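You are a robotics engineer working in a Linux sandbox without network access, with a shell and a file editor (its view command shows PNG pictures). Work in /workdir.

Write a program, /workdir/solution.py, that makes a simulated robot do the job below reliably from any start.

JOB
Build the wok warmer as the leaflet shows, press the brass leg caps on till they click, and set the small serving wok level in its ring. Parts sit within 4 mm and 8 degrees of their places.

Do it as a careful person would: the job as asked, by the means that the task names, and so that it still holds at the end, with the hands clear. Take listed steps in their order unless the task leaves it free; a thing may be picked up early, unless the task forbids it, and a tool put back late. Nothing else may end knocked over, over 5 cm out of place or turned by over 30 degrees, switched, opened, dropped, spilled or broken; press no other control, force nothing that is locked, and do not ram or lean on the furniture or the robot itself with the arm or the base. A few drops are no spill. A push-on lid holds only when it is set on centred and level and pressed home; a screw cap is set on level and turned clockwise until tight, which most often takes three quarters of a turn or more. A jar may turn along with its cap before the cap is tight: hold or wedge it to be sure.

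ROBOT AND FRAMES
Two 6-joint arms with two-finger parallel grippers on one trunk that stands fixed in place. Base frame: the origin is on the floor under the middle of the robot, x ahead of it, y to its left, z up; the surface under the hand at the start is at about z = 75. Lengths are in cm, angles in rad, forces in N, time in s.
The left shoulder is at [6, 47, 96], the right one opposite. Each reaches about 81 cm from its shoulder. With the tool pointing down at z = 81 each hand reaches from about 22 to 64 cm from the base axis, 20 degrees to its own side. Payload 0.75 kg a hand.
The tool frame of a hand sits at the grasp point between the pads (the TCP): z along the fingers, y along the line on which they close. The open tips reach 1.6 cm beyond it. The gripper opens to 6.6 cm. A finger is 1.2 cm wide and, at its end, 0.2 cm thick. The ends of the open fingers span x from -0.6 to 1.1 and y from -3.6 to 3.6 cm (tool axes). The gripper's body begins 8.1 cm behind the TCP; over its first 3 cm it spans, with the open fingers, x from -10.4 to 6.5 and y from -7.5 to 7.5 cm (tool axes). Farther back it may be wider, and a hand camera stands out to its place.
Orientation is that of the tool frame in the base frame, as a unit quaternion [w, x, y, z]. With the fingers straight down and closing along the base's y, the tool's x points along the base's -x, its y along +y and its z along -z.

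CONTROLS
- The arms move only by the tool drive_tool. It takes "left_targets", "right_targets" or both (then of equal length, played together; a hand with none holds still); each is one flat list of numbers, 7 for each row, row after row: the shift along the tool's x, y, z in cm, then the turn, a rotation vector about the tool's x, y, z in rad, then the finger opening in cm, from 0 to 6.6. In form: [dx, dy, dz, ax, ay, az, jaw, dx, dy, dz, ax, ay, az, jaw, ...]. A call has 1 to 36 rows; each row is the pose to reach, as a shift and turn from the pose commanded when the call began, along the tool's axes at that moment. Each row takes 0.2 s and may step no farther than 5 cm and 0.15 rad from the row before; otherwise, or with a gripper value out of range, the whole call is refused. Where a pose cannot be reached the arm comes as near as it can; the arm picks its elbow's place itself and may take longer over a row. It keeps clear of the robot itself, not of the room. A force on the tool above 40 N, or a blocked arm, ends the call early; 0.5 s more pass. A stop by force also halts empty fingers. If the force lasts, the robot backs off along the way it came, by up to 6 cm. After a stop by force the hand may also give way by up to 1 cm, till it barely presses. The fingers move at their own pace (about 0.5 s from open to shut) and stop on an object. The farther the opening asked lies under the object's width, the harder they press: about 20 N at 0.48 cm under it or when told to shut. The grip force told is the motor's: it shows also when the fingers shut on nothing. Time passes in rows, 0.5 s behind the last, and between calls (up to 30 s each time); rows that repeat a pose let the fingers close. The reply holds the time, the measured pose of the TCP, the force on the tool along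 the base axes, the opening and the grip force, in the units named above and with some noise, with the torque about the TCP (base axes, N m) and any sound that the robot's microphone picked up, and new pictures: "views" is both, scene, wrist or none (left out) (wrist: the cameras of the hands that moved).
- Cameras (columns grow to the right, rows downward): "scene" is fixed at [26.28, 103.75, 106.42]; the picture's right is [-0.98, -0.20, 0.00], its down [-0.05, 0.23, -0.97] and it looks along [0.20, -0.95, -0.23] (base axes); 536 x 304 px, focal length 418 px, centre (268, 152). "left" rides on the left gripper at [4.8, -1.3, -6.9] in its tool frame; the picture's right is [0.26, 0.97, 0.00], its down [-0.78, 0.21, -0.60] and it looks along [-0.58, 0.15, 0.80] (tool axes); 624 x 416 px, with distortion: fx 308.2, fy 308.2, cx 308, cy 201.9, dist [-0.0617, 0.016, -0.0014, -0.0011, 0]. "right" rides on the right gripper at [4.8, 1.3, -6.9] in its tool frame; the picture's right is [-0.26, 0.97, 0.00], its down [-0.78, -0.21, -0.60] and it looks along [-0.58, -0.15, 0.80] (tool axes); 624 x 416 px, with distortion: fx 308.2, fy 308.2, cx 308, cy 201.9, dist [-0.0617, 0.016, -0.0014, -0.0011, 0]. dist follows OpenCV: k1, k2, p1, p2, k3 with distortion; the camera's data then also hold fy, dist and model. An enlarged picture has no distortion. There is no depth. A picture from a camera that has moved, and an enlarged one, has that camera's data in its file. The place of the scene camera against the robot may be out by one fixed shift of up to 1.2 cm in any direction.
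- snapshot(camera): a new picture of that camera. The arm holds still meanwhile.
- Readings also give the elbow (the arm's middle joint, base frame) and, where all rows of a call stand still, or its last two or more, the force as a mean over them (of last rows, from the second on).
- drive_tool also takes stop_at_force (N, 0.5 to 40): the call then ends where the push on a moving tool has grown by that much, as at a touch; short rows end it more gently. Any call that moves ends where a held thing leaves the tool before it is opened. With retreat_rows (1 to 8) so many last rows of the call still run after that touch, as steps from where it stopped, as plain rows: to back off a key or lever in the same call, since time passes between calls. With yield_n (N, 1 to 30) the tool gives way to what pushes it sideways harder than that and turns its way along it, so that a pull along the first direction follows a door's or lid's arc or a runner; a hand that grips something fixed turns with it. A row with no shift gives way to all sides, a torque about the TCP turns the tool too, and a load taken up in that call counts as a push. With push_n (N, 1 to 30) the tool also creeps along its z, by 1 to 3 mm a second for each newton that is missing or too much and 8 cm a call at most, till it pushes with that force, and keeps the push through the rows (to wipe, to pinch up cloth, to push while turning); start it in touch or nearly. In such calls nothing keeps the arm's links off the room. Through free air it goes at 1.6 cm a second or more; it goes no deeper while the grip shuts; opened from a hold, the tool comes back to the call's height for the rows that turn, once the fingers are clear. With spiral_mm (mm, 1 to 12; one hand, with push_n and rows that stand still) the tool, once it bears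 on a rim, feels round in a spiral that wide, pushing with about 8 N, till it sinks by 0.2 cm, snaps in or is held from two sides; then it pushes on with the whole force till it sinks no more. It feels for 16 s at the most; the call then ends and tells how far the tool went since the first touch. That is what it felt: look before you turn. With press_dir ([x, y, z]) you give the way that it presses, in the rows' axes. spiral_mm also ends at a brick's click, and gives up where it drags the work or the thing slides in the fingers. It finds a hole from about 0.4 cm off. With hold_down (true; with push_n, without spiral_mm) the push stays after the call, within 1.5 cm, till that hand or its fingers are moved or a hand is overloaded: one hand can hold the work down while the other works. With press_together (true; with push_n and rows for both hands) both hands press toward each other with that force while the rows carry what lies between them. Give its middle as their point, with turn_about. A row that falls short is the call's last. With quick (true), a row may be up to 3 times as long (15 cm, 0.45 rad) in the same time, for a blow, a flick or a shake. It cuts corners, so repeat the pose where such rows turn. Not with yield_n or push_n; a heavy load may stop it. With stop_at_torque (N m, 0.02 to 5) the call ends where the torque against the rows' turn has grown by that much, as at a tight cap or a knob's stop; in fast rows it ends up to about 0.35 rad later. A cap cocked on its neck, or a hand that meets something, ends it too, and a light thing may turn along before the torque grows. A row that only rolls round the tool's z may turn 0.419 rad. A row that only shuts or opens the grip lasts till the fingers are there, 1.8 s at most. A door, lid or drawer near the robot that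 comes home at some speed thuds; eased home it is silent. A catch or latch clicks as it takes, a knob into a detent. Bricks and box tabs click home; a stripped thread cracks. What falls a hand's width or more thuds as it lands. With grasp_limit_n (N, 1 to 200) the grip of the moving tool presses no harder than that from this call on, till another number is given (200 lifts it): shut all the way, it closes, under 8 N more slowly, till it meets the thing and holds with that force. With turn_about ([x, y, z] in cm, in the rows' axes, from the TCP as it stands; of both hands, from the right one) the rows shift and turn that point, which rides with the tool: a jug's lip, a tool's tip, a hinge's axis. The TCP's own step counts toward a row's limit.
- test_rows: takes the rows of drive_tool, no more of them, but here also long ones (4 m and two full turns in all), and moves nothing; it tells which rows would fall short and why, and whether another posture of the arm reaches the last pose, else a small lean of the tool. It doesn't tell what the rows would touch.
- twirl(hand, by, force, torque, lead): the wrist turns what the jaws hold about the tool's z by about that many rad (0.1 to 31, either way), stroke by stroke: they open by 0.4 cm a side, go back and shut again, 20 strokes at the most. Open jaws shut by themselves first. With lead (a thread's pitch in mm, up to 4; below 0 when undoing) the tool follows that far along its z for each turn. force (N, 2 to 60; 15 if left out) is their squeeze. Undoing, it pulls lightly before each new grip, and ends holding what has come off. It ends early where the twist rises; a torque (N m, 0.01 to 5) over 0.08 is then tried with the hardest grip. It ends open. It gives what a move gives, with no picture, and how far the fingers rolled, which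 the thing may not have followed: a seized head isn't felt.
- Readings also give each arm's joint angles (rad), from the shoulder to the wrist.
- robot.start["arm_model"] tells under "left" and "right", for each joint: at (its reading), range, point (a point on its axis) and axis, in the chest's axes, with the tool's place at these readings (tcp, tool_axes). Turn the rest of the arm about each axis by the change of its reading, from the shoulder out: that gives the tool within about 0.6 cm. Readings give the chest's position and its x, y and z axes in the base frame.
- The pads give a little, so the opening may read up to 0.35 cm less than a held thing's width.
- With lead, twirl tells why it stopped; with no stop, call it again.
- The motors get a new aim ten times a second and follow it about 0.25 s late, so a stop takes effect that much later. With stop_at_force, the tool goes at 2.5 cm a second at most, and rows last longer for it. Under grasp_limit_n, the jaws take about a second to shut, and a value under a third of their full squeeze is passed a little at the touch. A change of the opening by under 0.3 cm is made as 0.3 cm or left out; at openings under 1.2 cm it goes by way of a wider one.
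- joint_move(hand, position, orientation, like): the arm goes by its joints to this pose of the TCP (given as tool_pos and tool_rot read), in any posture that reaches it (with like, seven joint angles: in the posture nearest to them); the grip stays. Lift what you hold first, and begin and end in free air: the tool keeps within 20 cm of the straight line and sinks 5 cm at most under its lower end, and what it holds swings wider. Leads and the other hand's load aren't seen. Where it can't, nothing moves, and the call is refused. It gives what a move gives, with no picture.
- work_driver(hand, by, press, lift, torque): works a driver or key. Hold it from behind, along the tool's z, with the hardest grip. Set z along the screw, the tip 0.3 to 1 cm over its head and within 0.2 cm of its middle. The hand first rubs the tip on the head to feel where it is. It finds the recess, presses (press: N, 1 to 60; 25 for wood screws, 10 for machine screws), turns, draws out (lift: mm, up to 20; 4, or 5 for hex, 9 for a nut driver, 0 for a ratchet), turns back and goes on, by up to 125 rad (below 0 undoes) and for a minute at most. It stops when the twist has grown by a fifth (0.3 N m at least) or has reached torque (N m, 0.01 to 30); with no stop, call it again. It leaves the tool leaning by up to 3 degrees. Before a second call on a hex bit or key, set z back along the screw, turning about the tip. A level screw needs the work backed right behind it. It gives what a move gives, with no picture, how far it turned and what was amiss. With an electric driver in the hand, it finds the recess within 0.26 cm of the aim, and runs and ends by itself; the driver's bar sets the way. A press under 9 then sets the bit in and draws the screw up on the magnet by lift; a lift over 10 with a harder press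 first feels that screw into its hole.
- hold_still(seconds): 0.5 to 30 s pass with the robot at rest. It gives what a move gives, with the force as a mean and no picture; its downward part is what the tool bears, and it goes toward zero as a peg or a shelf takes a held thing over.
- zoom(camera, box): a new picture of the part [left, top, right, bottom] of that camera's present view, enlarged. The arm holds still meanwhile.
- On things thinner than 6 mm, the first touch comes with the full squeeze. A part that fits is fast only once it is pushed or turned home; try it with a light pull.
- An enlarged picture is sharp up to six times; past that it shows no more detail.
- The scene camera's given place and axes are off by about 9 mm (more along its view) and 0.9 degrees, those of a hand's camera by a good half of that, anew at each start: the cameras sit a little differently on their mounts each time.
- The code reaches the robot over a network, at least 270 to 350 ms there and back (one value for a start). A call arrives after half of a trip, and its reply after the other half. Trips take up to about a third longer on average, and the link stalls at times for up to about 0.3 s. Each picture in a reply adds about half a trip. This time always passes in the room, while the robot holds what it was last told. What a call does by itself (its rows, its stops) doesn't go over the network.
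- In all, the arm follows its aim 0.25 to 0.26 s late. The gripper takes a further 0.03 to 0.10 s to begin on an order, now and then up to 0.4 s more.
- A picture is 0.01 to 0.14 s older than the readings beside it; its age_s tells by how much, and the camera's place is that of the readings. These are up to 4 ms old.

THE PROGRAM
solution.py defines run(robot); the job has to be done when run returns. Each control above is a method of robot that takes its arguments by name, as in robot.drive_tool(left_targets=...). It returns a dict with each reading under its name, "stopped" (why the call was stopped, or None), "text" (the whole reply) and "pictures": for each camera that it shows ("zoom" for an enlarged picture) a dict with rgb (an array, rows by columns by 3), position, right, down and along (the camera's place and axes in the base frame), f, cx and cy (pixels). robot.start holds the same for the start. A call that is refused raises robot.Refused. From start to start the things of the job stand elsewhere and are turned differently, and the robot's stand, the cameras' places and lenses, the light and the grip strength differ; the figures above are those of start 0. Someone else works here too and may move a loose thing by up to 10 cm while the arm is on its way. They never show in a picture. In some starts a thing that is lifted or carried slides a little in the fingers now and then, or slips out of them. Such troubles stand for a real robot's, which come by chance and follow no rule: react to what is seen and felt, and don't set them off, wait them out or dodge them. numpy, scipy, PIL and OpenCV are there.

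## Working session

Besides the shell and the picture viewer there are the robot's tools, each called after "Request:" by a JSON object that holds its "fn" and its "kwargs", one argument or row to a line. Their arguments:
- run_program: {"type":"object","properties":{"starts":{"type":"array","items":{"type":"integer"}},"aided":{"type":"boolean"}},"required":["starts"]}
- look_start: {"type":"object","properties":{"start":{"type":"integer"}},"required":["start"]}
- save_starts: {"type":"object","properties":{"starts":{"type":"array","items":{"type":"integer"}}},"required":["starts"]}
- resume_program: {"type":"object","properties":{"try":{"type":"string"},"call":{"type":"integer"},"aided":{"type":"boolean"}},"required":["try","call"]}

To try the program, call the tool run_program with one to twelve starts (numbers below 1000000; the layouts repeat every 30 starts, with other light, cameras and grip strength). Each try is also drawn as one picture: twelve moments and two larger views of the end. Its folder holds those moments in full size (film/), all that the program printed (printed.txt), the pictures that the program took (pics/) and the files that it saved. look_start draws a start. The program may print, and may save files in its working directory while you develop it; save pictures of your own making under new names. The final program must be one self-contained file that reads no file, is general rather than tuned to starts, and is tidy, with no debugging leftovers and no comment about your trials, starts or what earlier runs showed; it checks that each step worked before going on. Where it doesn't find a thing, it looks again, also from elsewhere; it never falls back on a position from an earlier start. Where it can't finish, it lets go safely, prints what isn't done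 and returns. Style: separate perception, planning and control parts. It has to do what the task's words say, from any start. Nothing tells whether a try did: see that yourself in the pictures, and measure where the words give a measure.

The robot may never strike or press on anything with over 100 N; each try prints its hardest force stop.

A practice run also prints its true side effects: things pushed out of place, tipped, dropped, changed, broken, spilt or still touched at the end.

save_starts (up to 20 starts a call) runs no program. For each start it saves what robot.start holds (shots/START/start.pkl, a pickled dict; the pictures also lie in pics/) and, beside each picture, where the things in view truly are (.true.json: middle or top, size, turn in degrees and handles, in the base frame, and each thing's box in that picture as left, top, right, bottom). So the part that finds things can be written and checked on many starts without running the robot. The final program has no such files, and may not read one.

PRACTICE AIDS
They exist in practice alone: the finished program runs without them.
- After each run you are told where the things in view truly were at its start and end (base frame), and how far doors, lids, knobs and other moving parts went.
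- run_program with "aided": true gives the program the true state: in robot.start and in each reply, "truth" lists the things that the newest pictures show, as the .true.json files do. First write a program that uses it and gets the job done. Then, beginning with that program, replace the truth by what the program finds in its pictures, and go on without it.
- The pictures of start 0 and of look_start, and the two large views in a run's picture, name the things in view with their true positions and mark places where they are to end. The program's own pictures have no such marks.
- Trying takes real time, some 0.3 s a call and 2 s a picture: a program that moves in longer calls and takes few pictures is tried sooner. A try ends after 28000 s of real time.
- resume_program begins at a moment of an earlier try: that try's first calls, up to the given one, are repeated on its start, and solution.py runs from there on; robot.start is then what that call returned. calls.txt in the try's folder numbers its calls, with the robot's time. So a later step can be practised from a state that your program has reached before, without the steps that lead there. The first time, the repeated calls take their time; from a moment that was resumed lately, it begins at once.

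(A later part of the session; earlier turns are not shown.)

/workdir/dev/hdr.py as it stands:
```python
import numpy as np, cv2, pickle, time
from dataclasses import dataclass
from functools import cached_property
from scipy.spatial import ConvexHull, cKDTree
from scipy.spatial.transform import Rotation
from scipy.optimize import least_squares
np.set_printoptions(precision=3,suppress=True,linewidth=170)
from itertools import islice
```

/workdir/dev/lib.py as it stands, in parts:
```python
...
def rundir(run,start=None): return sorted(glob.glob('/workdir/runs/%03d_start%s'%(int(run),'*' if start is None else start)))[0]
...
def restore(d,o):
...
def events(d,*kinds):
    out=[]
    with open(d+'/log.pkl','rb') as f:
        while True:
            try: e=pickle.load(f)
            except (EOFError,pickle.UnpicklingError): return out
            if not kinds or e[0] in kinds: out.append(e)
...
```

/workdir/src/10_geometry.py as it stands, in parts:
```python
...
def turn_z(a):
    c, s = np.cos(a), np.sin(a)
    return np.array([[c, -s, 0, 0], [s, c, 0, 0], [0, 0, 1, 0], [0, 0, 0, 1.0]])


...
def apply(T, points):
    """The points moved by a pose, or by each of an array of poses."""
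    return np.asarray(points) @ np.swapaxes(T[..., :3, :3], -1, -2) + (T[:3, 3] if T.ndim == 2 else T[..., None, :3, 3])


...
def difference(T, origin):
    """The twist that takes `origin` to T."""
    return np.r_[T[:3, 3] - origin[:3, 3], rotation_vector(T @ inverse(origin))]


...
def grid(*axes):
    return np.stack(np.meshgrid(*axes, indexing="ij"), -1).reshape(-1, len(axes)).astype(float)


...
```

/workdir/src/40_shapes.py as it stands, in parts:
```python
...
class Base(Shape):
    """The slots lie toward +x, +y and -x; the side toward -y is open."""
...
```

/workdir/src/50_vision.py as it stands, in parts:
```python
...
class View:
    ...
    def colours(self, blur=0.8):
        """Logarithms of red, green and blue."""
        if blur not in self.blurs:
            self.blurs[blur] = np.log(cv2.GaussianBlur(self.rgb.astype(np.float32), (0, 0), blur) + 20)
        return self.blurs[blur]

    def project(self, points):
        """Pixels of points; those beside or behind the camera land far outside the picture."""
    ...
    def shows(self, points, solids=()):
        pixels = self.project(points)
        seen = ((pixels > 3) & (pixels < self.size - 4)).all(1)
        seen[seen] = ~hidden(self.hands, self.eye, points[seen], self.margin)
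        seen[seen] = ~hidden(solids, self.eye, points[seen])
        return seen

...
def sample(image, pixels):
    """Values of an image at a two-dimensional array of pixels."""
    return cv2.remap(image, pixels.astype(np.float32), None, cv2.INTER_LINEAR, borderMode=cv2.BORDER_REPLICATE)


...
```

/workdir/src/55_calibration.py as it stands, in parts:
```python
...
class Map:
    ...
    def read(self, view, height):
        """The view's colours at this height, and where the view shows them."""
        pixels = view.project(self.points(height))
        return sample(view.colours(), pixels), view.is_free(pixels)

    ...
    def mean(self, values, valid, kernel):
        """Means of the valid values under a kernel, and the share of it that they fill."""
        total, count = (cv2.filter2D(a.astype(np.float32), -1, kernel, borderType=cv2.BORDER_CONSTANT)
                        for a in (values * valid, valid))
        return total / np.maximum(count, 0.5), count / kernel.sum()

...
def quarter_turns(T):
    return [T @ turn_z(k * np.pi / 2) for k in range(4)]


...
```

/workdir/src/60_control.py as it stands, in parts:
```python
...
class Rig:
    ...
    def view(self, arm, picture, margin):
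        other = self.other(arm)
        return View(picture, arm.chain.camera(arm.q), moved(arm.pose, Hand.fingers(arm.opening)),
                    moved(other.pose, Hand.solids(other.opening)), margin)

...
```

```bash
cd /workdir && cat dev/t3.py dev/tail.py dev/lib.py dev/gv.py dev/mk.py dev/pl2.py
```

```text
_trace(Calibration,'add',lambda r,s,c,q,f:'%s surprise %.1f sup %.2f seen %.2f base %s'%(c.side,r,f.support,f.seen,_p(s.base_pose())))
_trace(Rig,'look'); _trace(Rig,'enlarge')
def _world(w): return dict(things=[(_NAMES[id(t.shape)],t.pose,t.mounted) for t in w.things],boards=[b.pose for b in w.boards],clutter=w.clutter,front=w.front,back=w.back)
def _d(a,b): d=difference(a,b); return np.r_[d[:3],np.degrees(d[3:])]
_CTX=dict(fits=None,place=None)
_fit_shape=fit_shape
def fit_shape(shape,views,guess,twists,solids=()):
    f=_fit_shape(shape,views,guess,twists,solids)
    if _CTX['fits'] is not None: _CTX['fits'].append((shape,views,guess,twists,f))
    return f
def _fits(owner,name):
    f0=getattr(owner,name)
    def g(s,*a,**k):
        _CTX['fits']=[]; th=[x for x in a if isinstance(x,Thing)][0]
        try: return f0(s,*a,**k)
        finally:
            F=_CTX['fits']; _CTX['fits']=None
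            if name=='study': F=sorted(F,key=lambda x:-x[4].support-0.2*np.log(x[4].count))[:1]
            _log(name,world=_world(s.world),index=s.world.things.index(th),fits=[dict(views=v,guess=g_,twists=tw,pose=f.pose,support=f.support) for sh,v,g_,tw,f in F])
            extra='off place %s'%_d(th.pose,like(_CTX['place'].pose,th.pose,th.shape)) if name=='gauge' and _CTX['place'] else _p(th.pose)
            _say(' ',name,*['%.2f'%f.support for *_,f in F],'moved',F and _d(F[-1][4].pose,F[-1][2]),extra,*(['tie',_d(F[1][4].pose,F[0][4].pose)[:3]] if len(F)==3 else []))
    setattr(owner,name,g)
for _n in('inspect','study','gauge'): _fits(Inspector,_n)
def _before(owner,name,show):
    f0=getattr(owner,name)
    def g(*a,**k): show(*a,**k); return f0(*a,**k)
    setattr(owner,name,g)
def _take(s,m): _log('take',world=_world(s.world),move=m); _say('TAKE',m.thing.shape.name,m.arm.side,_p(m.thing.pose),'pitch %.0f/%.0f cost %.1f'%(180-np.degrees(tilt_of(m.start)),180-np.degrees(tilt_of(m.end)),m.cost),'to',_p(m.place.pose))
_before(Worker,'take',_take)
_before(Worker,'deliver',lambda s,p,e:_CTX.update(place=p))
_before(Worker,'draw',lambda s,d:_say('DRAW',d.arm.side,d.way,d.length))
_before(Inspector,'find',lambda s,sh,n:_say('FIND',sh.name,n))
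_before(Job,'recover',lambda s,t:_say('TROUBLE',t,'|',*['%s:%d'%(f.name,f.lineno) for f in traceback.extract_tb(t.__traceback__) if f.name!='g'][-4:]))
_trace(Worker,'clasp',lambda r,s,a,T,w:'width %.2f off %s'%(a.opening,_d(a.pose,T)),keep=False)
_trace(Worker,'seat',lambda r,s,p:'%s hand off %s force %s'%(r,apply(s.hold.arm.pose,s.hold.point)-p.pose[:3,3],s.hold.arm.force),keep=False)
_trace(Worker,'press',lambda r,s:r,keep=False)
_trace(Scout,'survey',lambda r,s:(_log('world',**_world(s.world)),len(s.world.things))[1],keep=False)
def run(robot):
    job=Job(_Recorder(robot)); note='done'
    try: job.build()
    except Exception: note=traceback.format_exc()[-300:]; _say(traceback.format_exc())
    _log('end',world=_world(job.world))
    print(note,sum(t.mounted for t in job.world.things),'cpu %.0f'%time.process_time())
# ---- development harness ----
import pickle,time,traceback,sys,os
np.set_printoptions(precision=2,suppress=True,linewidth=190)
cv2.setNumThreads(1)
_LOG=open('log.pkl','wb'); _TXT=open('log.txt','w'); _STATE=dict(n=0,pic=0,t=0.,truth=None)
_NAMES={id(v):k for k,v in list(globals().items()) if isinstance(v,Shape)}
_SOLIDS={id(h):('hand',i) for i,h in enumerate([Hand.FINGER,*Hand.BODY,Hand.CAMERA])}
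for _k,_v in list(globals().items()):
    if isinstance(_v,Shape):
        for _i,(_p,_s) in enumerate(_v.solids): _SOLIDS[id(_s)]=(_k,_i)
def _plain(o):
    if isinstance(o,Shape): return {'@':'shape','name':_NAMES.get(id(o))}
    if isinstance(o,(Hull,Lathe)): return {'@':'solid','key':_SOLIDS.get(id(o))}
    if isinstance(o,View): return {'@':'view','meta':o.meta,'camera':o.camera.copy(),'hands':_plain(o.hands),'margin':o.margin}
    if isinstance(o,Arm): return {'@':'arm','side':o.side}
    if isinstance(o,Kinematics): return {'@':'chain','side':o.side}
    if hasattr(o,'__dataclass_fields__'): return {'@':'data','cls':type(o).__name__,'fields':{k:_plain(getattr(o,k)) for k in o.__dataclass_fields__}}
    if isinstance(o,dict): return {k:_plain(v) for k,v in o.items() if k!='rgb'}
    if isinstance(o,(list,tuple)): return [_plain(v) for v in o]
    if o is None or isinstance(o,(np.ndarray,np.generic,str,int,float,bool)): return o
    return repr(type(o))
def _log(kind,**d): pickle.dump((kind,_STATE['n'],_plain(d)),_LOG); _LOG.flush()
def _say(*a): print('[%d %.0fs]'%(_STATE['n'],_STATE['t']),*a,file=_TXT,flush=True)
_view_init=View.__init__
def _init(self,picture,*a,**k): _view_init(self,picture,*a,**k); self.meta={k:v for k,v in picture.items() if k!='rgb'}
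View.__init__=_init
class _Recorder:
    def __init__(s,robot):
        s.robot,s.start,s.Refused=robot,robot.start,robot.Refused
        for c,p in s.start['pictures'].items(): p['index'],p['name']=-1,c
        _log('start',reply=s.start)
    def __getattr__(s,name):
        def call(**a):
            try: r=getattr(s.robot,name)(**a)
            except s.Refused as e: _log('refused',name=name,args=a,why=str(e)); _say('REFUSED',name,e); raise
            _STATE['n']+=1; _STATE['t']=r.get('t',_STATE['t'])
            for c,p in r.get('pictures',{}).items(): p['index'],p['name']=_STATE['pic'],c; _STATE['pic']+=1
            if r.get('pictures') and 'truth' in r: _STATE['truth']=r['truth']
            if r.get('stopped') or 'out of reach' in r['text']: _say('STOPPED',r.get('stopped'),r['text'][-200:].replace('\n',' '))
            if r.get('sound'): _say('SOUND',r['sound'])
            _log('call',name=name,args=a,reply=r); return r
        return call
def _trace(owner,name,show=None,keep=True):
    f=getattr(owner,name) if owner else globals()[name]
    def g(*a,**k):
        t=time.process_time(); r=f(*a,**k)
        if keep: _log(name,args=a[1:] if owner else a,kw=k,result=r)
        if show: _say(name,show(r,*a,**k),'cpu %.1f'%(time.process_time()-t))
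        return r
    setattr(owner,name,g) if owner else globals().__setitem__(name,g)
def _p(T): return 'xyz %s tilt %.1f yaw %.1f'%(T[:3,3],np.degrees(tilt_of(T)),np.degrees(yaw_of(T)))
import glob,sys,os
exec(open('/workdir/dev/hdr.py').read())
for _f in sorted(glob.glob('/workdir/src/[1-9]*.py')): exec(compile(open(_f).read(),_f,'exec'))
def overlay(view,items,scale=1,crop=None,gamma=.7,solids=()):
    im=(255*(view.rgb/255.)**gamma).astype(np.uint8);o=np.zeros(2)
    if crop is not None:
        P=np.vstack([view.project(apply(T,s.outline(apply(inverse(T),view.eye))[:,:3])) for s,T in items[:1]])
        c=(P.max(0)+P.min(0))/2;h=(P.max(0)-P.min(0)).max()*.6+4;scale=crop/2/h;o=c-h;size=(crop,crop)
    else: size=tuple((view.size*scale).astype(int))
    im=cv2.warpAffine(im,np.array([[scale,0,-o[0]*scale],[0,scale,-o[1]*scale]]),size,flags=cv2.INTER_CUBIC)
    for k,(s,T) in enumerate(items):
        X=apply(T,s.outline(apply(inverse(T),view.eye))[:,:3]);X=X[view.shows(X,solids)]
        for u in (view.project(X)-o)*scale: cv2.circle(im,tuple(np.round(u*8).astype(int)),8,[(255,0,0),(0,255,0),(0,255,255)][k%3],-1,cv2.LINE_AA,3)
    return im
def sheet(ims,cols,name='/workdir/m.png',labels=None):
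    h=max(i.shape[0] for i in ims);w=max(i.shape[1] for i in ims);M=np.zeros((-(-len(ims)//cols)*h,cols*w,3),np.uint8)
    for k,i in enumerate(ims):
        r,c=divmod(k,cols);M[r*h:r*h+i.shape[0],c*w:c*w+i.shape[1]]=i
        if labels: cv2.putText(M,str(labels[k]),(c*w+3,r*h+13),0,.45,(255,255,0),1)
    cv2.imwrite(name,M[...,::-1])
def old_view(e):
    hands=[]
    for side,T in e['tools'].items():
        hands+=moved(e['T']@inverse(e['mount']),Hand.fingers(e['widths'][side])) if side==e['side'] else moved(T,Hand.solids(e['widths'][side]))
    return View(e['pic'],e['T'],hands)
def load(run): return pickle.load(open(glob.glob('/workdir/runs/%s*'%run)[0]+'/log.pkl','rb'))
import json,functools
def rundir(run,start=None): return sorted(glob.glob('/workdir/runs/%03d_start%s'%(int(run),'*' if start is None else start)))[0]
@functools.lru_cache(None)
def _picfiles(d): return [f for f in sorted(glob.glob(d+'/pics/*.png'),key=lambda f:int(os.path.basename(f).split('_')[0])) if not os.path.basename(f).startswith('000_')]
def picture(d,meta):
    f=d+'/pics/000_%s.png'%meta['name'] if meta['index']<0 else _picfiles(d)[meta['index']]
    assert meta['name'] in os.path.basename(f),(f,meta['name'])
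    return dict(meta,rgb=np.ascontiguousarray(cv2.imread(f)[...,::-1]))
def restore(d,o):
    if isinstance(o,list): return [restore(d,v) for v in o]
    if not isinstance(o,dict): return o
    k=o.get('@')
    if k=='shape': return globals().get(o['name'])
    if k=='solid':
        if o['key'] is None: return None
        n,i=o['key']; return [Hand.FINGER,*Hand.BODY,Hand.CAMERA][i] if n=='hand' else globals()[n].solids[i][1]
    if k=='view':
        h=restore(d,o['hands']); v=View(picture(d,o['meta']),o['camera'],h[:2],h[2:],o['margin']); v.meta=o['meta']; return v
    if k=='data': return globals()[o['cls']](**restore(d,o['fields']))
    return {a:restore(d,b) for a,b in o.items()}
def events(d,*kinds):
    out=[]
    with open(d+'/log.pkl','rb') as f:
        while True:
            try: e=pickle.load(f)
            except (EOFError,pickle.UnpicklingError): return out
            if not kinds or e[0] in kinds: out.append(e)
def P(T): return 'xyz %s tilt %.1f yaw %.1f'%(T[:3,3].round(2),np.degrees(tilt_of(T)),np.degrees(yaw_of(T)))
def world_of(W):
    w=World();G=globals();w.things=[Thing(G[n],T,m) for n,T,m in W['things']];w.base=w.things[0]
    w.boards=[Thing(b,T) for b,T in zip((PARTS_BOARD,WOK_BOARD),W['boards'])];w.clutter,w.front,w.back,w.unknown_top=W['clutter'],W['front'],W['back'],TABLE
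    return w
def gauges(d,kind='gauge',only=None):
    for e in events(d,kind):
        if only is None or e[1] in only:
            g=restore(d,e[2]);w=world_of(g['world']);yield e[1],w,w.things[g['index']],g['fits']
def crop(im,view,centre,half,size):
    c=view.project(centre);h=half*view.focal/np.linalg.norm(centre-view.eye);k=size/2/h
    return cv2.warpAffine(im,np.array([[k,0,size/2-c[0]*k],[0,k,size/2-c[1]*k]]),(size,size),flags=cv2.INTER_CUBIC),lambda u:(u-c)*k+size/2
def marked(view,items,centre,half,size,gamma=.7):
    """items: (shape, pose, solids); matched edge points green, others red"""
    im,f=crop((255*(view.rgb/255.)**gamma).astype(np.uint8),view,centre,half,size)
    for k,(s,T,sol) in enumerate(items):
        m=Matches(s,T,freedom(.01,.001),1,view,sol)
        if not len(m.pixels): continue
        c=(m.strengths*np.exp(-.5*(m.offsets/m.tolerance[:,None])**2)).max(1)
        for u,v in zip(f(m.pixels),c): cv2.circle(im,tuple(np.round(u*8).astype(int)),8,((0,255,0),(0,255,255))[k%2] if v>.4 else ((255,0,0),(255,0,255))[k%2],-1,cv2.LINE_AA,3)
    return im
from lib import *
run,s=sys.argv[1:3];only=list(map(int,sys.argv[3].split(',')));half=float(sys.argv[4]) if len(sys.argv)>4 else 9;size=int(sys.argv[5]) if len(sys.argv)>5 else 480
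ims=[];L=[]
for n,w,th,F in gauges(rundir(run,s),only=only):
    loose=[x for t in w.things if not t.mounted for x in t.solids]
    for v in (F[2]['views'] if len(F)==3 else F[0]['views']):
        ims.append(marked(v,[(w.assembly(),w.base.pose if len(F)==3 else F[0]['pose'],loose),(th.shape,th.pose,w.solids(th))],th.centre,half,size));L.append(n)
sheet(ims,2000//size//2*2,labels=L)
import sys,glob
parts=[open(f).read().strip('\n') for f in sorted(glob.glob('/workdir/src/*.py'))]
if len(sys.argv)>1: parts+=[open('/workdir/dev/'+f).read() for f in ['tail.py']+sys.argv[1:]]
s='\n\n\n'.join(parts).rstrip('\n')+'\n'
compile(s,'solution.py','exec'); open('/workdir/solution.py','w').write(s); print(len(s.splitlines()),'lines')
from pl1 import *
TRUE={0:[(26.7,-1,180)],2:[(46.4,-33,180)],6:[(26.5,-22,180)],11:[(27.9,-38.8,180)],25:[(65.9,-10,90)],26:[(50.2,-37,180),(65.9,-16.5,90)],27:[(27.4,-35,90),(65.6,-30,90)],28:[(33.5,-45,90)]}
for s in map(int,sys.argv[1].split(',')):
    rig,w=loadworld(s);pl=Planner(rig,w);t0=time.time();print(s,end=' ')
    for t in w.all_of(CAP):
        c=t.centre.copy();c[2]=w.floor(c[None])[0];R=np.eye(4)
        for x,y,a in TRUE.get(s,[]):
            if level_distance(c,(x,y))<2: R=CAP.resting(turn_z(np.random.rand()*6.3)@turn_x(np.radians(a)))
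        t.pose=pose(c)@R
    for n in range(4):
        d=pl.drag()
        if not d: break
        w.place_base(pose(d.way*d.length)@w.base.pose)
    for shape in DESIGN:
        if len(sys.argv)>2 and shape not in (CAP,WOK):
            for t,pc in zip(w.all_of(shape),pl.places(shape)): t.pose,t.mounted=pc.pose,True
            continue
        print(shape.name.split()[-1],end=':')
        for place in pl.places(shape):
            for k in range(4):
                M=[m for m in (pl.transfer(t,place) for t in w.all_of(shape) if not t.mounted) if m]
                if not M: print('FAIL',end=' ');break
                m=min(M,key=lambda m:m.cost);m.thing.pose=m.place.pose
                print('%s%.0f/%.0f(%.0f)'%(m.arm.side[0].upper(),180-np.degrees(tilt_of(m.start)),180-np.degrees(tilt_of(m.end)),m.cost),end=' ' if m.place is place else '>')
                if m.place is place: m.thing.mounted=True;break
    print('%.0fs'%(time.time()-t0),flush=True)
```

```bash
cd /workdir && ls runs | tail -12 && ls runs/017_start21 && cat dev/pl1.py dev/ed.py && grep -v " add \|^  " runs/017_start21/log.txt | sed 's/ cpu.*//; s/  */ /g' | cut -c1-170 | head -50
```

```text
015_start9
016_start0
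016_start11
016_start18
016_start2
016_start26
016_start27
016_start28
017_start1
017_start11
017_start21
017_start28
calls.txt
film
film.png
log.pkl
log.txt
pics
printed.txt
solution.py
from sv import *
def loadworld(s):
    W=pickle.load(open('/workdir/dev/world_%d.pkl'%s,'rb'));st=pickle.load(open('/workdir/shots/%d/start.pkl'%s,'rb'));rig=FakeRig(st);w=World()
    w.place_base(W['things'][0][1]);G=globals()
    w.things+=[Thing(G[n] if isinstance(G.get(n),Shape) else None,T) for n,T in W['things'][1:]]
    w.boards=[Thing(b,T) for b,T in zip((PARTS_BOARD,WOK_BOARD),W['boards'])];w.clutter,w.front,w.back,w.unknown_top=W['clutter'],W['front'],W['back'],TABLE
    return rig,w
if __name__=='__main__':
  for s in map(int,sys.argv[1].split(',')):
    rig,w=loadworld(s);pl=Planner(rig,w);t0=time.time();print(s,P(w.base.pose),end=' ')
    for n in range(4):
        d=pl.drag()
        if not d: break
        print('|',d.arm.side,d.way[:2].round(2),d.length.round(1),'pitch %.0f z %.2f'%(180-np.degrees(tilt_of(d.start)),d.start[2,3]),end=' ');w.place_base(pose(d.way*d.length)@w.base.pose)
    print('->',w.base.pose[:2,3].round(1),np.round([level_distance(w.base.centre,a.chain.shoulder) for a in rig.arms],1),'%.1fs'%(time.time()-t0))
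def sub(p,*pairs):
    p='/workdir/'+p;s=open(p).read()
    for a,b in zip(pairs[::2],pairs[1::2]):
        assert s.count(a)==1,(p,s.count(a),a)
        s=s.replace(a,b)
    open(p,'w').write(s)
def between(p,a,b,new):
    p='/workdir/'+p;s=open(p).read();i=s.index(a);j=len(s) if b is None else s.index(b,i)
    open(p,'w').write(s[:i]+new+s[j:])
[73 186s] survey 17
[73 186s] DRAW right [-0.83 -0.56 0. ] 6.000000000000003
[82 220s] clasp width 2.26 off [-0.07 -0.03 -0.02 -0.03 0.37 0.12]
[109 292s] study 0.75 moved [ 0.02 -0.02 0.2 0.53 -2.06 0.16] xyz [ 29.63 -12.62 76. ] tilt 18.9 yaw 0.3
[109 292s] TAKE burner holder left xyz [ 29.63 -12.62 76. ] tilt 18.9 yaw 0.3 pitch 19/20 cost 2.2 to xyz [39.12 2.71 76. ] tilt 0.0 yaw 91.9
[113 304s] inspect 0.75 moved [ 0.02 0.2 -0.12 -0.99 0.9 -0.11] xyz [ 29.65 -12.42 75.88] tilt 18.0 yaw 0.5
[120 312s] clasp width 5.58 off [-0. -0.1 0.01 -0.06 -0.01 -0.23]
[126 326s] gauge 0.49 0.65 0.65 moved [-0.07 0.03 -0.04 -0.11 0.04 0.02] off place [-0.11 -0.17 3.5 -0.69 0.53 -0. ] tie [-0.12 0.17 -0.1 ]
[130 330s] gauge 0.50 0.57 0.71 moved [-0.04 0.06 -0.01 0.12 0.07 -0. ] off place [-0.05 0.04 1.82 0.12 0.1 0. ] tie [-0.09 0.12 -0.07]
[136 338s] seat True hand off [0.06 0.01 0.11] force [ 1. -1.1 11.7]
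[138 340s] gauge 0.48 0.49 0.66 moved [ 0.01 -0. -0. -0.31 -0.19 -0. ] off place [ 0.07 -0.03 0.1 -0.13 -0.21 0. ] tie [-0.08 0.18 -0.06]
[143 347s] gauge 0.49 0.52 0.58 moved [ 0.02 -0.04 0. -0.29 0.01 0. ] off place [ 0.06 -0.05 0.12 -0.32 -0.29 0. ] tie [-0.09 0.15 -0.09]
[143 347s] TAKE fuel cell right xyz [ 39.9 -21.3 75.87] tilt 0.4 yaw -0.0 pitch 10/10 cost 1.9 to xyz [39.08 2.83 76.24] tilt 0.2 yaw 91.7
[146 356s] inspect 0.73 moved [-0.03 0.11 -0.12 -0.13 0.88 -0.07] xyz [ 39.87 -21.19 75.75] tilt 1.2 yaw -0.1
[151 363s] clasp width 4.84 off [ 0.07 0.02 0. 0.02 0.01 -0.24]
[158 379s] gauge 0.55 0.61 0.59 moved [ 0.03 -0.02 0.15 4.28 -2.49 0.03] off place [-0.05 0.23 4.71 3.49 -3.1 0.01] tie [ 0.09 -0.08 0.13]
[162 384s] gauge 0.57 0.61 0.58 moved [-0.03 -0.02 0.04 -1.28 0.92 0.01] off place [ 0.01 -0.15 2.99 -1.55 1.06 0.03] tie [ 0.1 -0.03 0.15]
[168 394s] seat True hand off [-0.05 -0.18 0.12] force [-1.5 -1.1 5.6]
[170 396s] gauge 0.60 0.53 0.51 moved [-0.07 -0.03 0.09 -0.41 0.92 -0.02] off place [-0.08 -0.18 0.22 -1.1 1.48 0.01] tie [ 0.06 -0.09 0.14]
[175 403s] gauge 0.59 0.59 0.58 moved [-0.09 0.07 -0.06 -0.8 1.3 -0. ] off place [-0.12 -0.13 0.15 -1.94 2.75 0.02] tie [ 0.06 -0.1 0.14]
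[178 412s] study 0.75 moved [ 0.05 0.15 -0.15 2.72 -2.38 0.59] xyz [ 28.65 -32.55 75.4 ] tilt 16.0 yaw -0.3
[178 412s] TAKE flame collar right xyz [ 28.65 -32.55 75.4 ] tilt 16.0 yaw -0.3 pitch 15/30 cost 3.6 to xyz [39.09 2.59 78.81] tilt 0.5 yaw 92.0
[181 418s] inspect 0.71 moved [-0.1 -0.08 0.09 -3.83 2.15 -0.34] xyz [ 28.55 -32.63 75.48] tilt 13.2 yaw 0.4
[186 426s] clasp width 5.67 off [-0.18 0.06 -0.04 0.1 0.02 0. ]
[194 448s] gauge 0.45 0.69 0.60 moved [-0.2 0.08 0.17 0.23 -0.78 0.01] off place [-0.38 -0.16 2.76 -0.43 -0.62 -0. ] tie [-0.05 -0.1 0.03]
[198 452s] gauge 0.45 0.66 0.61 moved [ 0.01 0.09 -0.06 0. -0.44 -0.05] off place [-0.04 0.31 1.87 0.19 -0.57 0. ] tie [-0.05 -0.11 0.07]
[202 457s] seat True hand off [-0.03 -0.06 0.08] force [-3.6 -7.7 3.1]
[204 460s] gauge 0.46 0.57 0.61 moved [ 0.03 0.04 0.03 0.33 0.01 -0.02] off place [-0.02 -0. 0.12 0.26 0.3 0. ] tie [-0.04 -0.09 0.03]
[209 466s] gauge 0.45 0.64 0.68 moved [-0.01 -0.16 -0.02 -0.01 -1.02 -0.01] off place [-0.04 -0.2 0.07 0.53 -0.71 0.01] tie [-0. -0.1 0.09]
[209 466s] TAKE wind plate right xyz [ 52.3 -15.05 75.9 ] tilt 0.0 yaw -0.4 pitch 30/30 cost 4.0 to xyz [38.93 8.49 76.02] tilt 0.1 yaw -178.1
[213 476s] inspect 0.65 moved [ 0.02 -0.06 -0.02 0.18 0.05 0.17] xyz [ 52.31 -15.1 75.88] tilt 0.2 yaw -0.3
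[218 483s] clasp width 0.19 off [ 0.02 0. 0.06 0.38 -0.02 0.14]
[226 504s] gauge 0.48 0.47 0.48 moved [-0.08 0.01 0.17 0.45 0.55 0.23] off place [ 0. 0.06 2.84 -1.37 -0.3 0.56] tie [-0.03 -0.15 0.13]
[230 509s] gauge 0.49 0.50 0.44 moved [-0.07 0. 0.01 -0. 0.15 -0.07] off place [-0.17 -0.04 1.75 -0.07 0.04 0.04] tie [-0.01 -0.1 0.19]
[235 516s] seat True hand off [-0.06 0.18 0.07] force [-0.2 -7.6 11.8]
[237 518s] gauge 0.45 0.50 0.46 moved [ 0.05 -0.02 -0.14 -0.07 0.29 0.28] off place [-0.08 0.27 0.02 1.43 1.47 -0.6 ] tie [ 0.05 -0.22 0.09]
[241 523s] gauge 0.51 0.46 0.48 moved [ 0.1 0.04 0.11 0.1 -1.33 -0.23] off place [ 0.22 0.55 2.66 3.04 0.19 -0.9 ] tie [ 0.01 -0.24 0.12]
[245 528s] gauge 0.47 0.49 0.43 moved [-0.1 -0.01 0.12 -0.03 0.25 0.04] off place [ 0.02 -0.16 1.87 -1.06 0.02 -0.38] tie [-0.02 -0.12 0.15]
[249 534s] seat True hand off [-0.08 0.16 0.09] force [ 1.4 -2.6 12.9]
[251 537s] gauge 0.44 0.51 0.48 moved [ 0.06 -0.01 -0.13 -0.01 0.56 0.29] off place [-0.07 0.27 0.04 1.6 1.71 -0.06] tie [ 0.03 -0.29 0.04]
[255 542s] gauge 0.45 0.47 0.43 moved [-0.06 0.06 0.21 0.1 -1.26 -0.42] off place [-0.13 0.04 1.89 1.32 0.83 -0.62] tie [-0.05 -0.11 0.18]
[259 547s] gauge 0.47 0.50 0.45 moved [ 0.04 0.02 0.04 0.03 -0.4 -0.1 ] off place [-0.1 -0.19 1.46 -0.8 -0.06 -0.18] tie [-0.01 -0.14 0.11]
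[264 553s] seat True hand off [-0.02 0.14 0.08] force [-0.6 -2.1 5.7]
[266 556s] gauge 0.46 0.49 0.40 moved [ 0.01 -0.04 0.03 -0.14 0.11 -0.22] off place [-0.05 0.09 0.07 0.56 0.74 -0.29] tie [-0.08 -0.38 0.08]
[271 563s] gauge 0.48 0.45 0.43 moved [ 0.05 0.14 -0.23 -1.14 -0.01 0.33] off place [-0.16 0.23 -0.09 -0.15 1.16 1.27] tie [-0.04 -0.34 -0. ]
[271 563s] TAKE wind plate right xyz [ 52.19 -29.05 75.9 ] tilt 0.0 yaw -0.4 pitch 10/10 cost 1.0 to xyz [33.35 2.37 76.01] tilt 0.7 yaw -89.5
[274 569s] inspect 0.66 moved [ 0. -0.07 0.03 0.29 -0.09 0.07] xyz [ 52.19 -29.11 75.93] tilt 0.3 yaw -0.4
[281 578s] clasp width 0.19 off [ 0.06 -0. -0.07 0.12 -0.66 0.31]
[287 590s] gauge 0.48 0.53 0.52 moved [-0.02 0.05 0.13 -2.42 0.17 -0.32] off place [ 0.03 -0.26 2.97 -3.24 -1.08 -1.45] tie [ 0.01 -0.47 -0.01]
[291 594s] gauge 0.45 0.19 0.25 moved [-0.02 -0. 0.03 -0.12 -0.08 0.13] off place [-0.49 -0.68 2.31 0.63 -0.51 -0.33] tie [ 0.23 0.11 -0.35]
```

View /workdir/runs/017_start21/film.png

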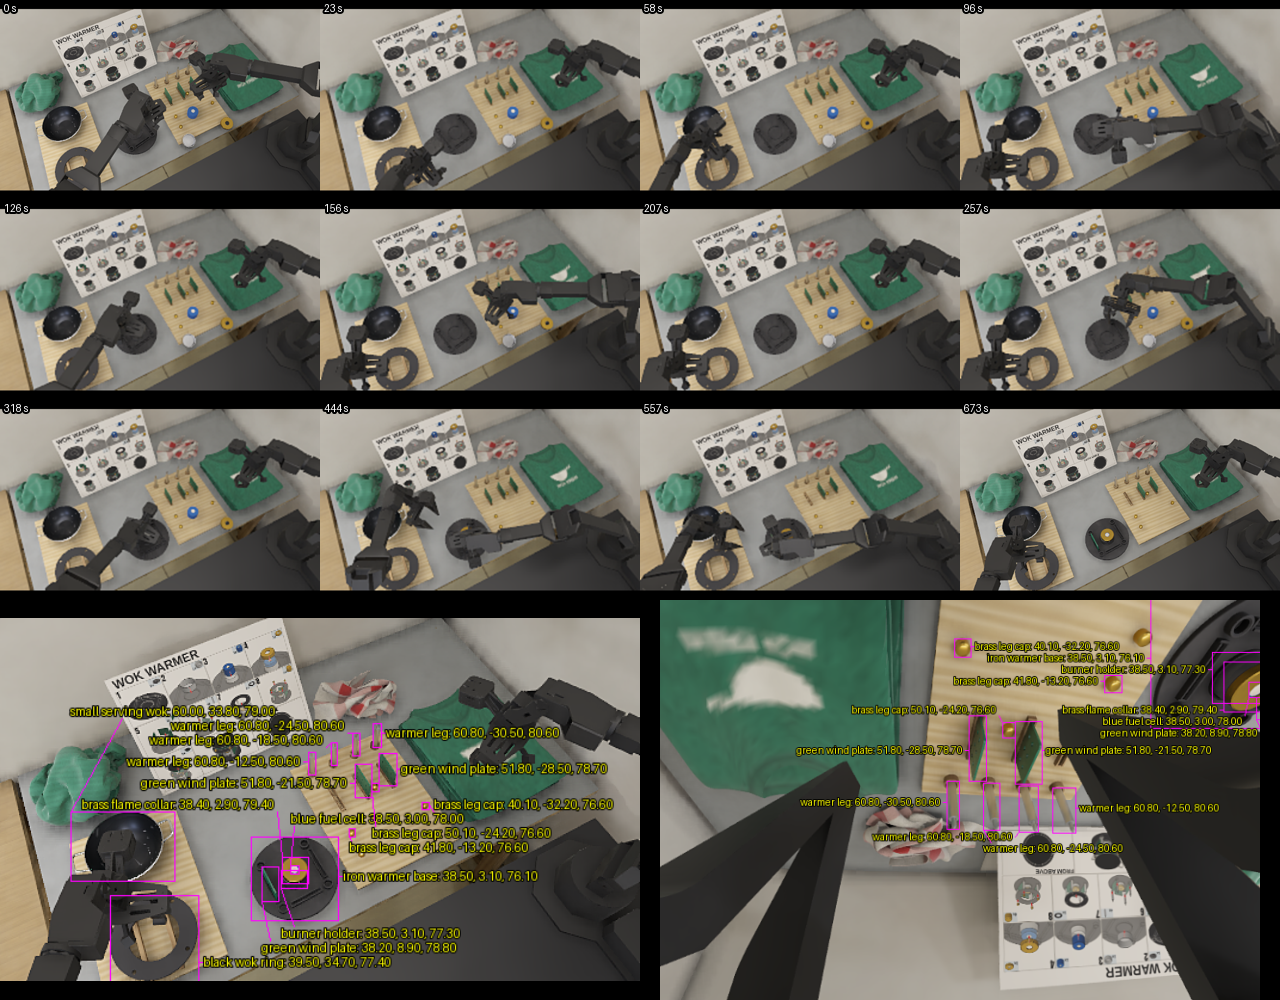

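```bash
cd /workdir/dev && python gv.py 17 21 287,291 13 500 && grep -v " add " ../runs/017_start21/log.txt | sed 's/ cpu.*//; s/  */ /g' | cut -c1-170 | sed -n 50,70p
```

```text
[291 594s] gauge 0.45 0.19 0.25 moved [-0.02 -0. 0.03 -0.12 -0.08 0.13] off place [-0.49 -0.68 2.31 0.63 -0.51 -0.33] tie [ 0.23 0.11 -0.35]
[297 603s] seat False hand off [0.37 0.58 1.17] force [-2.2 -0.8 17.9]
[298 604s] gauge 0.34 moved [-0.23 -0.09 0.36 1.25 -0.82 -0.33] off place [ 0.37 0.58 1.17 1.29 -0.89 -1.38]
[298 604s] TROUBLE the base is not where it was | mount:2187 deliver:2112 measure:2065 gauge:1929
[307 621s] seat True hand off [ 0.16 -0. 0.16] force [ 3.9 1.1 11.9]
[327 673s] Traceback (most recent call last):
 File "solution.py", line 2187, in mount
 self.worker.deliver(move.place, move.end)
 ~~~~~~~~~~~~~~~~~~~^^^^^^^^^^^^^^^^^^^^^^
 File "solution.py", line 2299, in g
 def g(*a,**k): show(*a,**k); return f0(*a,**k)
 ~~^^^^^^^^
 File "solution.py", line 2112, in deliver
 self.measure(place, 0.4)
 ~~~~~~~~~~~~^^^^^^^^^^^^
 File "solution.py", line 2065, in measure
 self.inspector.gauge(hold.arm, hold.thing, looseness * twists)
 ~~~~~~~~~~~~~~~~~~~~^^^^^^^^^^^^^^^^^^^^^^^^^^^^^^^^^^^^^^^^^^
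 File "solution.py", line 2288, in g
 try: return f0(s,*a,**k)
 ~~^^^^^^^^^^
```

View /workdir/m.png

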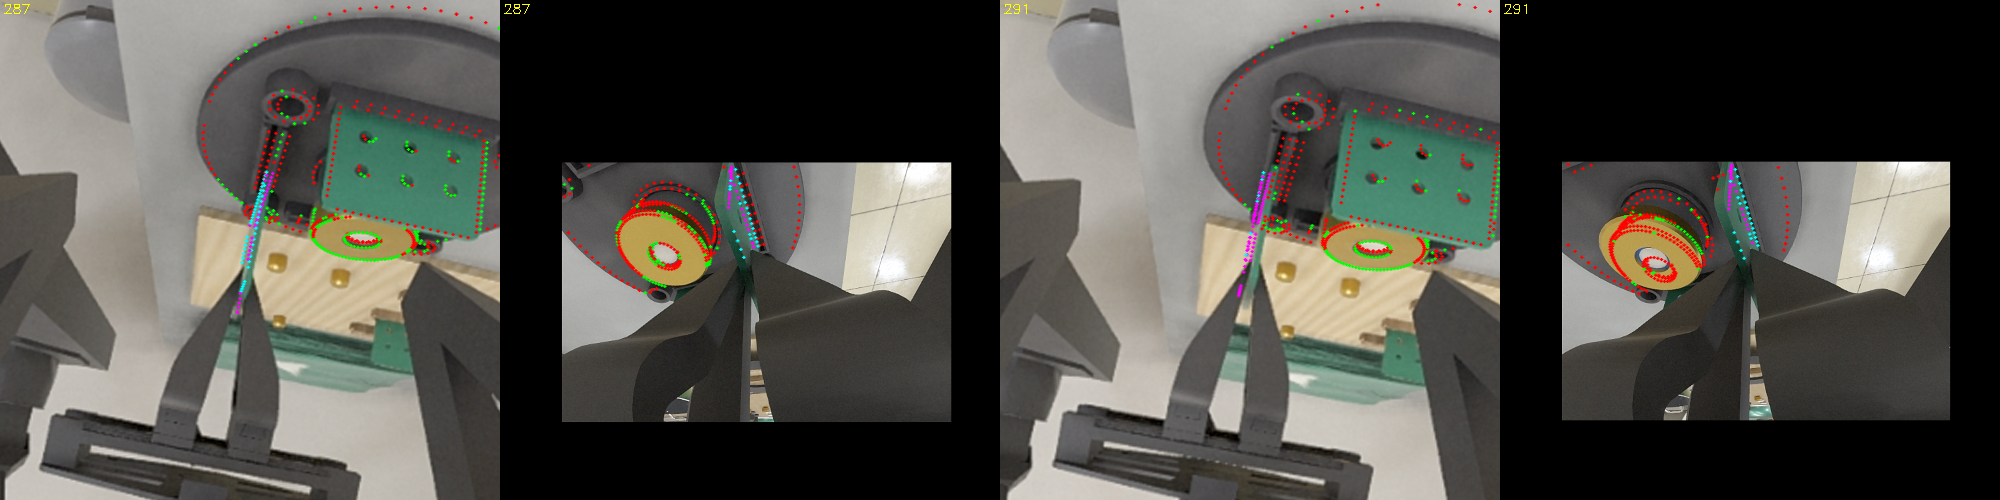

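```bash
cd /workdir/dev && cat > q1.py <<'EOF'
from lib import *
def sides(view,T,solids=()):
    out=[]
    for k in range(4):
        S=T@turn_z(k*np.pi/2)@Base.SLOTS[0]
        P=grid((-0.9,-0.35,0,0.35,0.9),np.linspace(-3.2,3.2,16))[:,::-1]
        X=apply(S,np.c_[P,np.full(len(P),Base.SLOT_TOP)])
        ok=view.shows(X,solids).reshape(5,-1).all(0)
        c=sample(view.colours(),view.project(X)[None])[0].mean(-1).reshape(5,-1)
        out.append(np.median((np.minimum(c[1],c[3])-c[2])[ok]) if ok.sum()>3 else np.nan)
    return np.array(out)
for run,s in [(17,1),(17,11),(17,21),(17,28),(16,0),(16,2),(16,26),(16,27),(16,18)]:
    d=rundir(run,s);E=events(d,'look','add');R=[]
    truth=[e for e in events(d,'start')][0][2]['reply']['truth']
    last=None;ref=None
    for kind,n,e in E:
        if kind=='look': last=e['result']
        else:
            v=restore(d,last);f=restore(d,e['args'][2]);T=f.pose
            ref=T if ref is None else ref
            T=min(quarter_turns(T),key=lambda X:abs(difference(X,ref)[5]));ref=T
            R.append(sides(v,T))
    R=np.array(R);print(run,s,len(R),'mean',np.nanmean(R,0).round(3),'min',np.nanmin(R,0).round(2),'max',np.nanmax(R,0).round(2),'votes',np.bincount(np.nanargmin(R,1),minlength=4))
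EOF
python q1.py
```

```text
17 1 28 mean [ 0.239  0.113  0.203 -0.007] min [-0.13 -0.19 -0.29 -0.01] max [0.41 0.58 0.56 0.  ] votes [ 3  7  4 14]
17 11 27 mean [ 0.314  0.282  0.214 -0.008] min [-0.04 -0.17 -0.21 -0.02] max [0.76 0.66 0.75 0.  ] votes [ 1  1  8 17]
17 21 25 mean [ 0.228  0.232  0.248 -0.007] min [-0.37 -0.2  -0.25 -0.02] max [0.63 0.78 0.6  0.  ] votes [ 3  2  3 17]
17 28 25 mean [ 0.196  0.214  0.227 -0.008] min [-0.19 -0.31 -0.38 -0.02] max [0.38 0.65 0.57 0.  ] votes [ 3  4  3 15]
16 0 19 mean [ 0.157  0.157  0.234 -0.008] min [-0.16 -0.2  -0.2  -0.02] max [ 0.47  0.46  0.46 -0.  ] votes [ 4  4  1 10]
16 2 20 mean [ 0.206  0.262  0.117 -0.009] min [-0.   -0.22 -0.21 -0.02] max [ 0.47  0.6   0.48 -0.  ] votes [ 0  2  6 12]
16 26 20 mean [ 0.228  0.107  0.141 -0.006] min [-0.24 -0.24 -0.26 -0.01] max [0.49 0.58 0.44 0.  ] votes [2 5 4 9]
16 27 22 mean [ 0.149  0.174  0.301 -0.013] min [-0.21 -0.3   0.06 -0.02] max [ 0.59  0.55  0.54 -0.  ] votes [ 6  6  0 10]
16 18 20 mean [ 0.07   0.096  0.245 -0.011] min [-0.25 -0.28  0.   -0.02] max [ 0.36  0.44  0.45 -0.  ] votes [ 5  4  1 10]
```

```bash
cd /workdir/dev && python - <<'EOF'
import re
s=open('q1.py').read()
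s=s.replace("np.median((np.minimum(c[1],c[3])-c[2])[ok])","np.median(np.abs(np.diff(c,2,axis=0)).max(0)[ok])").replace("(-0.9,-0.35,0,0.35,0.9)","(-0.7,-0.35,0,0.35,0.7)")
open('q1.py','w').write(s)
EOF
python q1.py
```

```text
17 1 28 mean [0.768 0.513 0.849 0.021] min [0.07 0.09 0.28 0.01] max [1.32 1.37 1.86 0.04] votes [ 0  1  1 26]
17 11 27 mean [0.895 0.981 0.593 0.029] min [0.43 0.16 0.05 0.02] max [1.78 1.67 1.51 0.05] votes [ 0  0  4 23]
17 21 25 mean [1.036 0.839 0.879 0.026] min [0.38 0.32 0.18 0.02] max [1.97 1.78 2.07 0.04] votes [ 0  0  1 24]
17 28 25 mean [0.818 0.738 1.014 0.026] min [0.17 0.12 0.45 0.01] max [1.52 1.47 1.81 0.04] votes [ 0  0  0 25]
16 0 19 mean [0.548 0.833 0.755 0.02 ] min [0.12 0.32 0.42 0.01] max [1.26 1.22 1.19 0.03] votes [ 0  0  0 19]
16 2 20 mean [0.787 0.978 0.635 0.042] min [0.33 0.19 0.13 0.01] max [1.16 1.94 1.22 0.06] votes [ 0  0  3 17]
16 26 20 mean [0.886 0.501 0.775 0.021] min [0.21 0.13 0.3  0.02] max [1.58 1.29 1.43 0.03] votes [ 1  0  0 19]
16 27 22 mean [0.546 0.886 0.762 0.03 ] min [0.13 0.38 0.49 0.02] max [1.26 1.46 1.15 0.05] votes [ 1  0  1 20]
16 18 20 mean [0.496 0.678 0.756 0.028] min [0.11 0.35 0.27 0.02] max [0.96 1.28 1.16 0.04] votes [ 0  0  1 19]
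```

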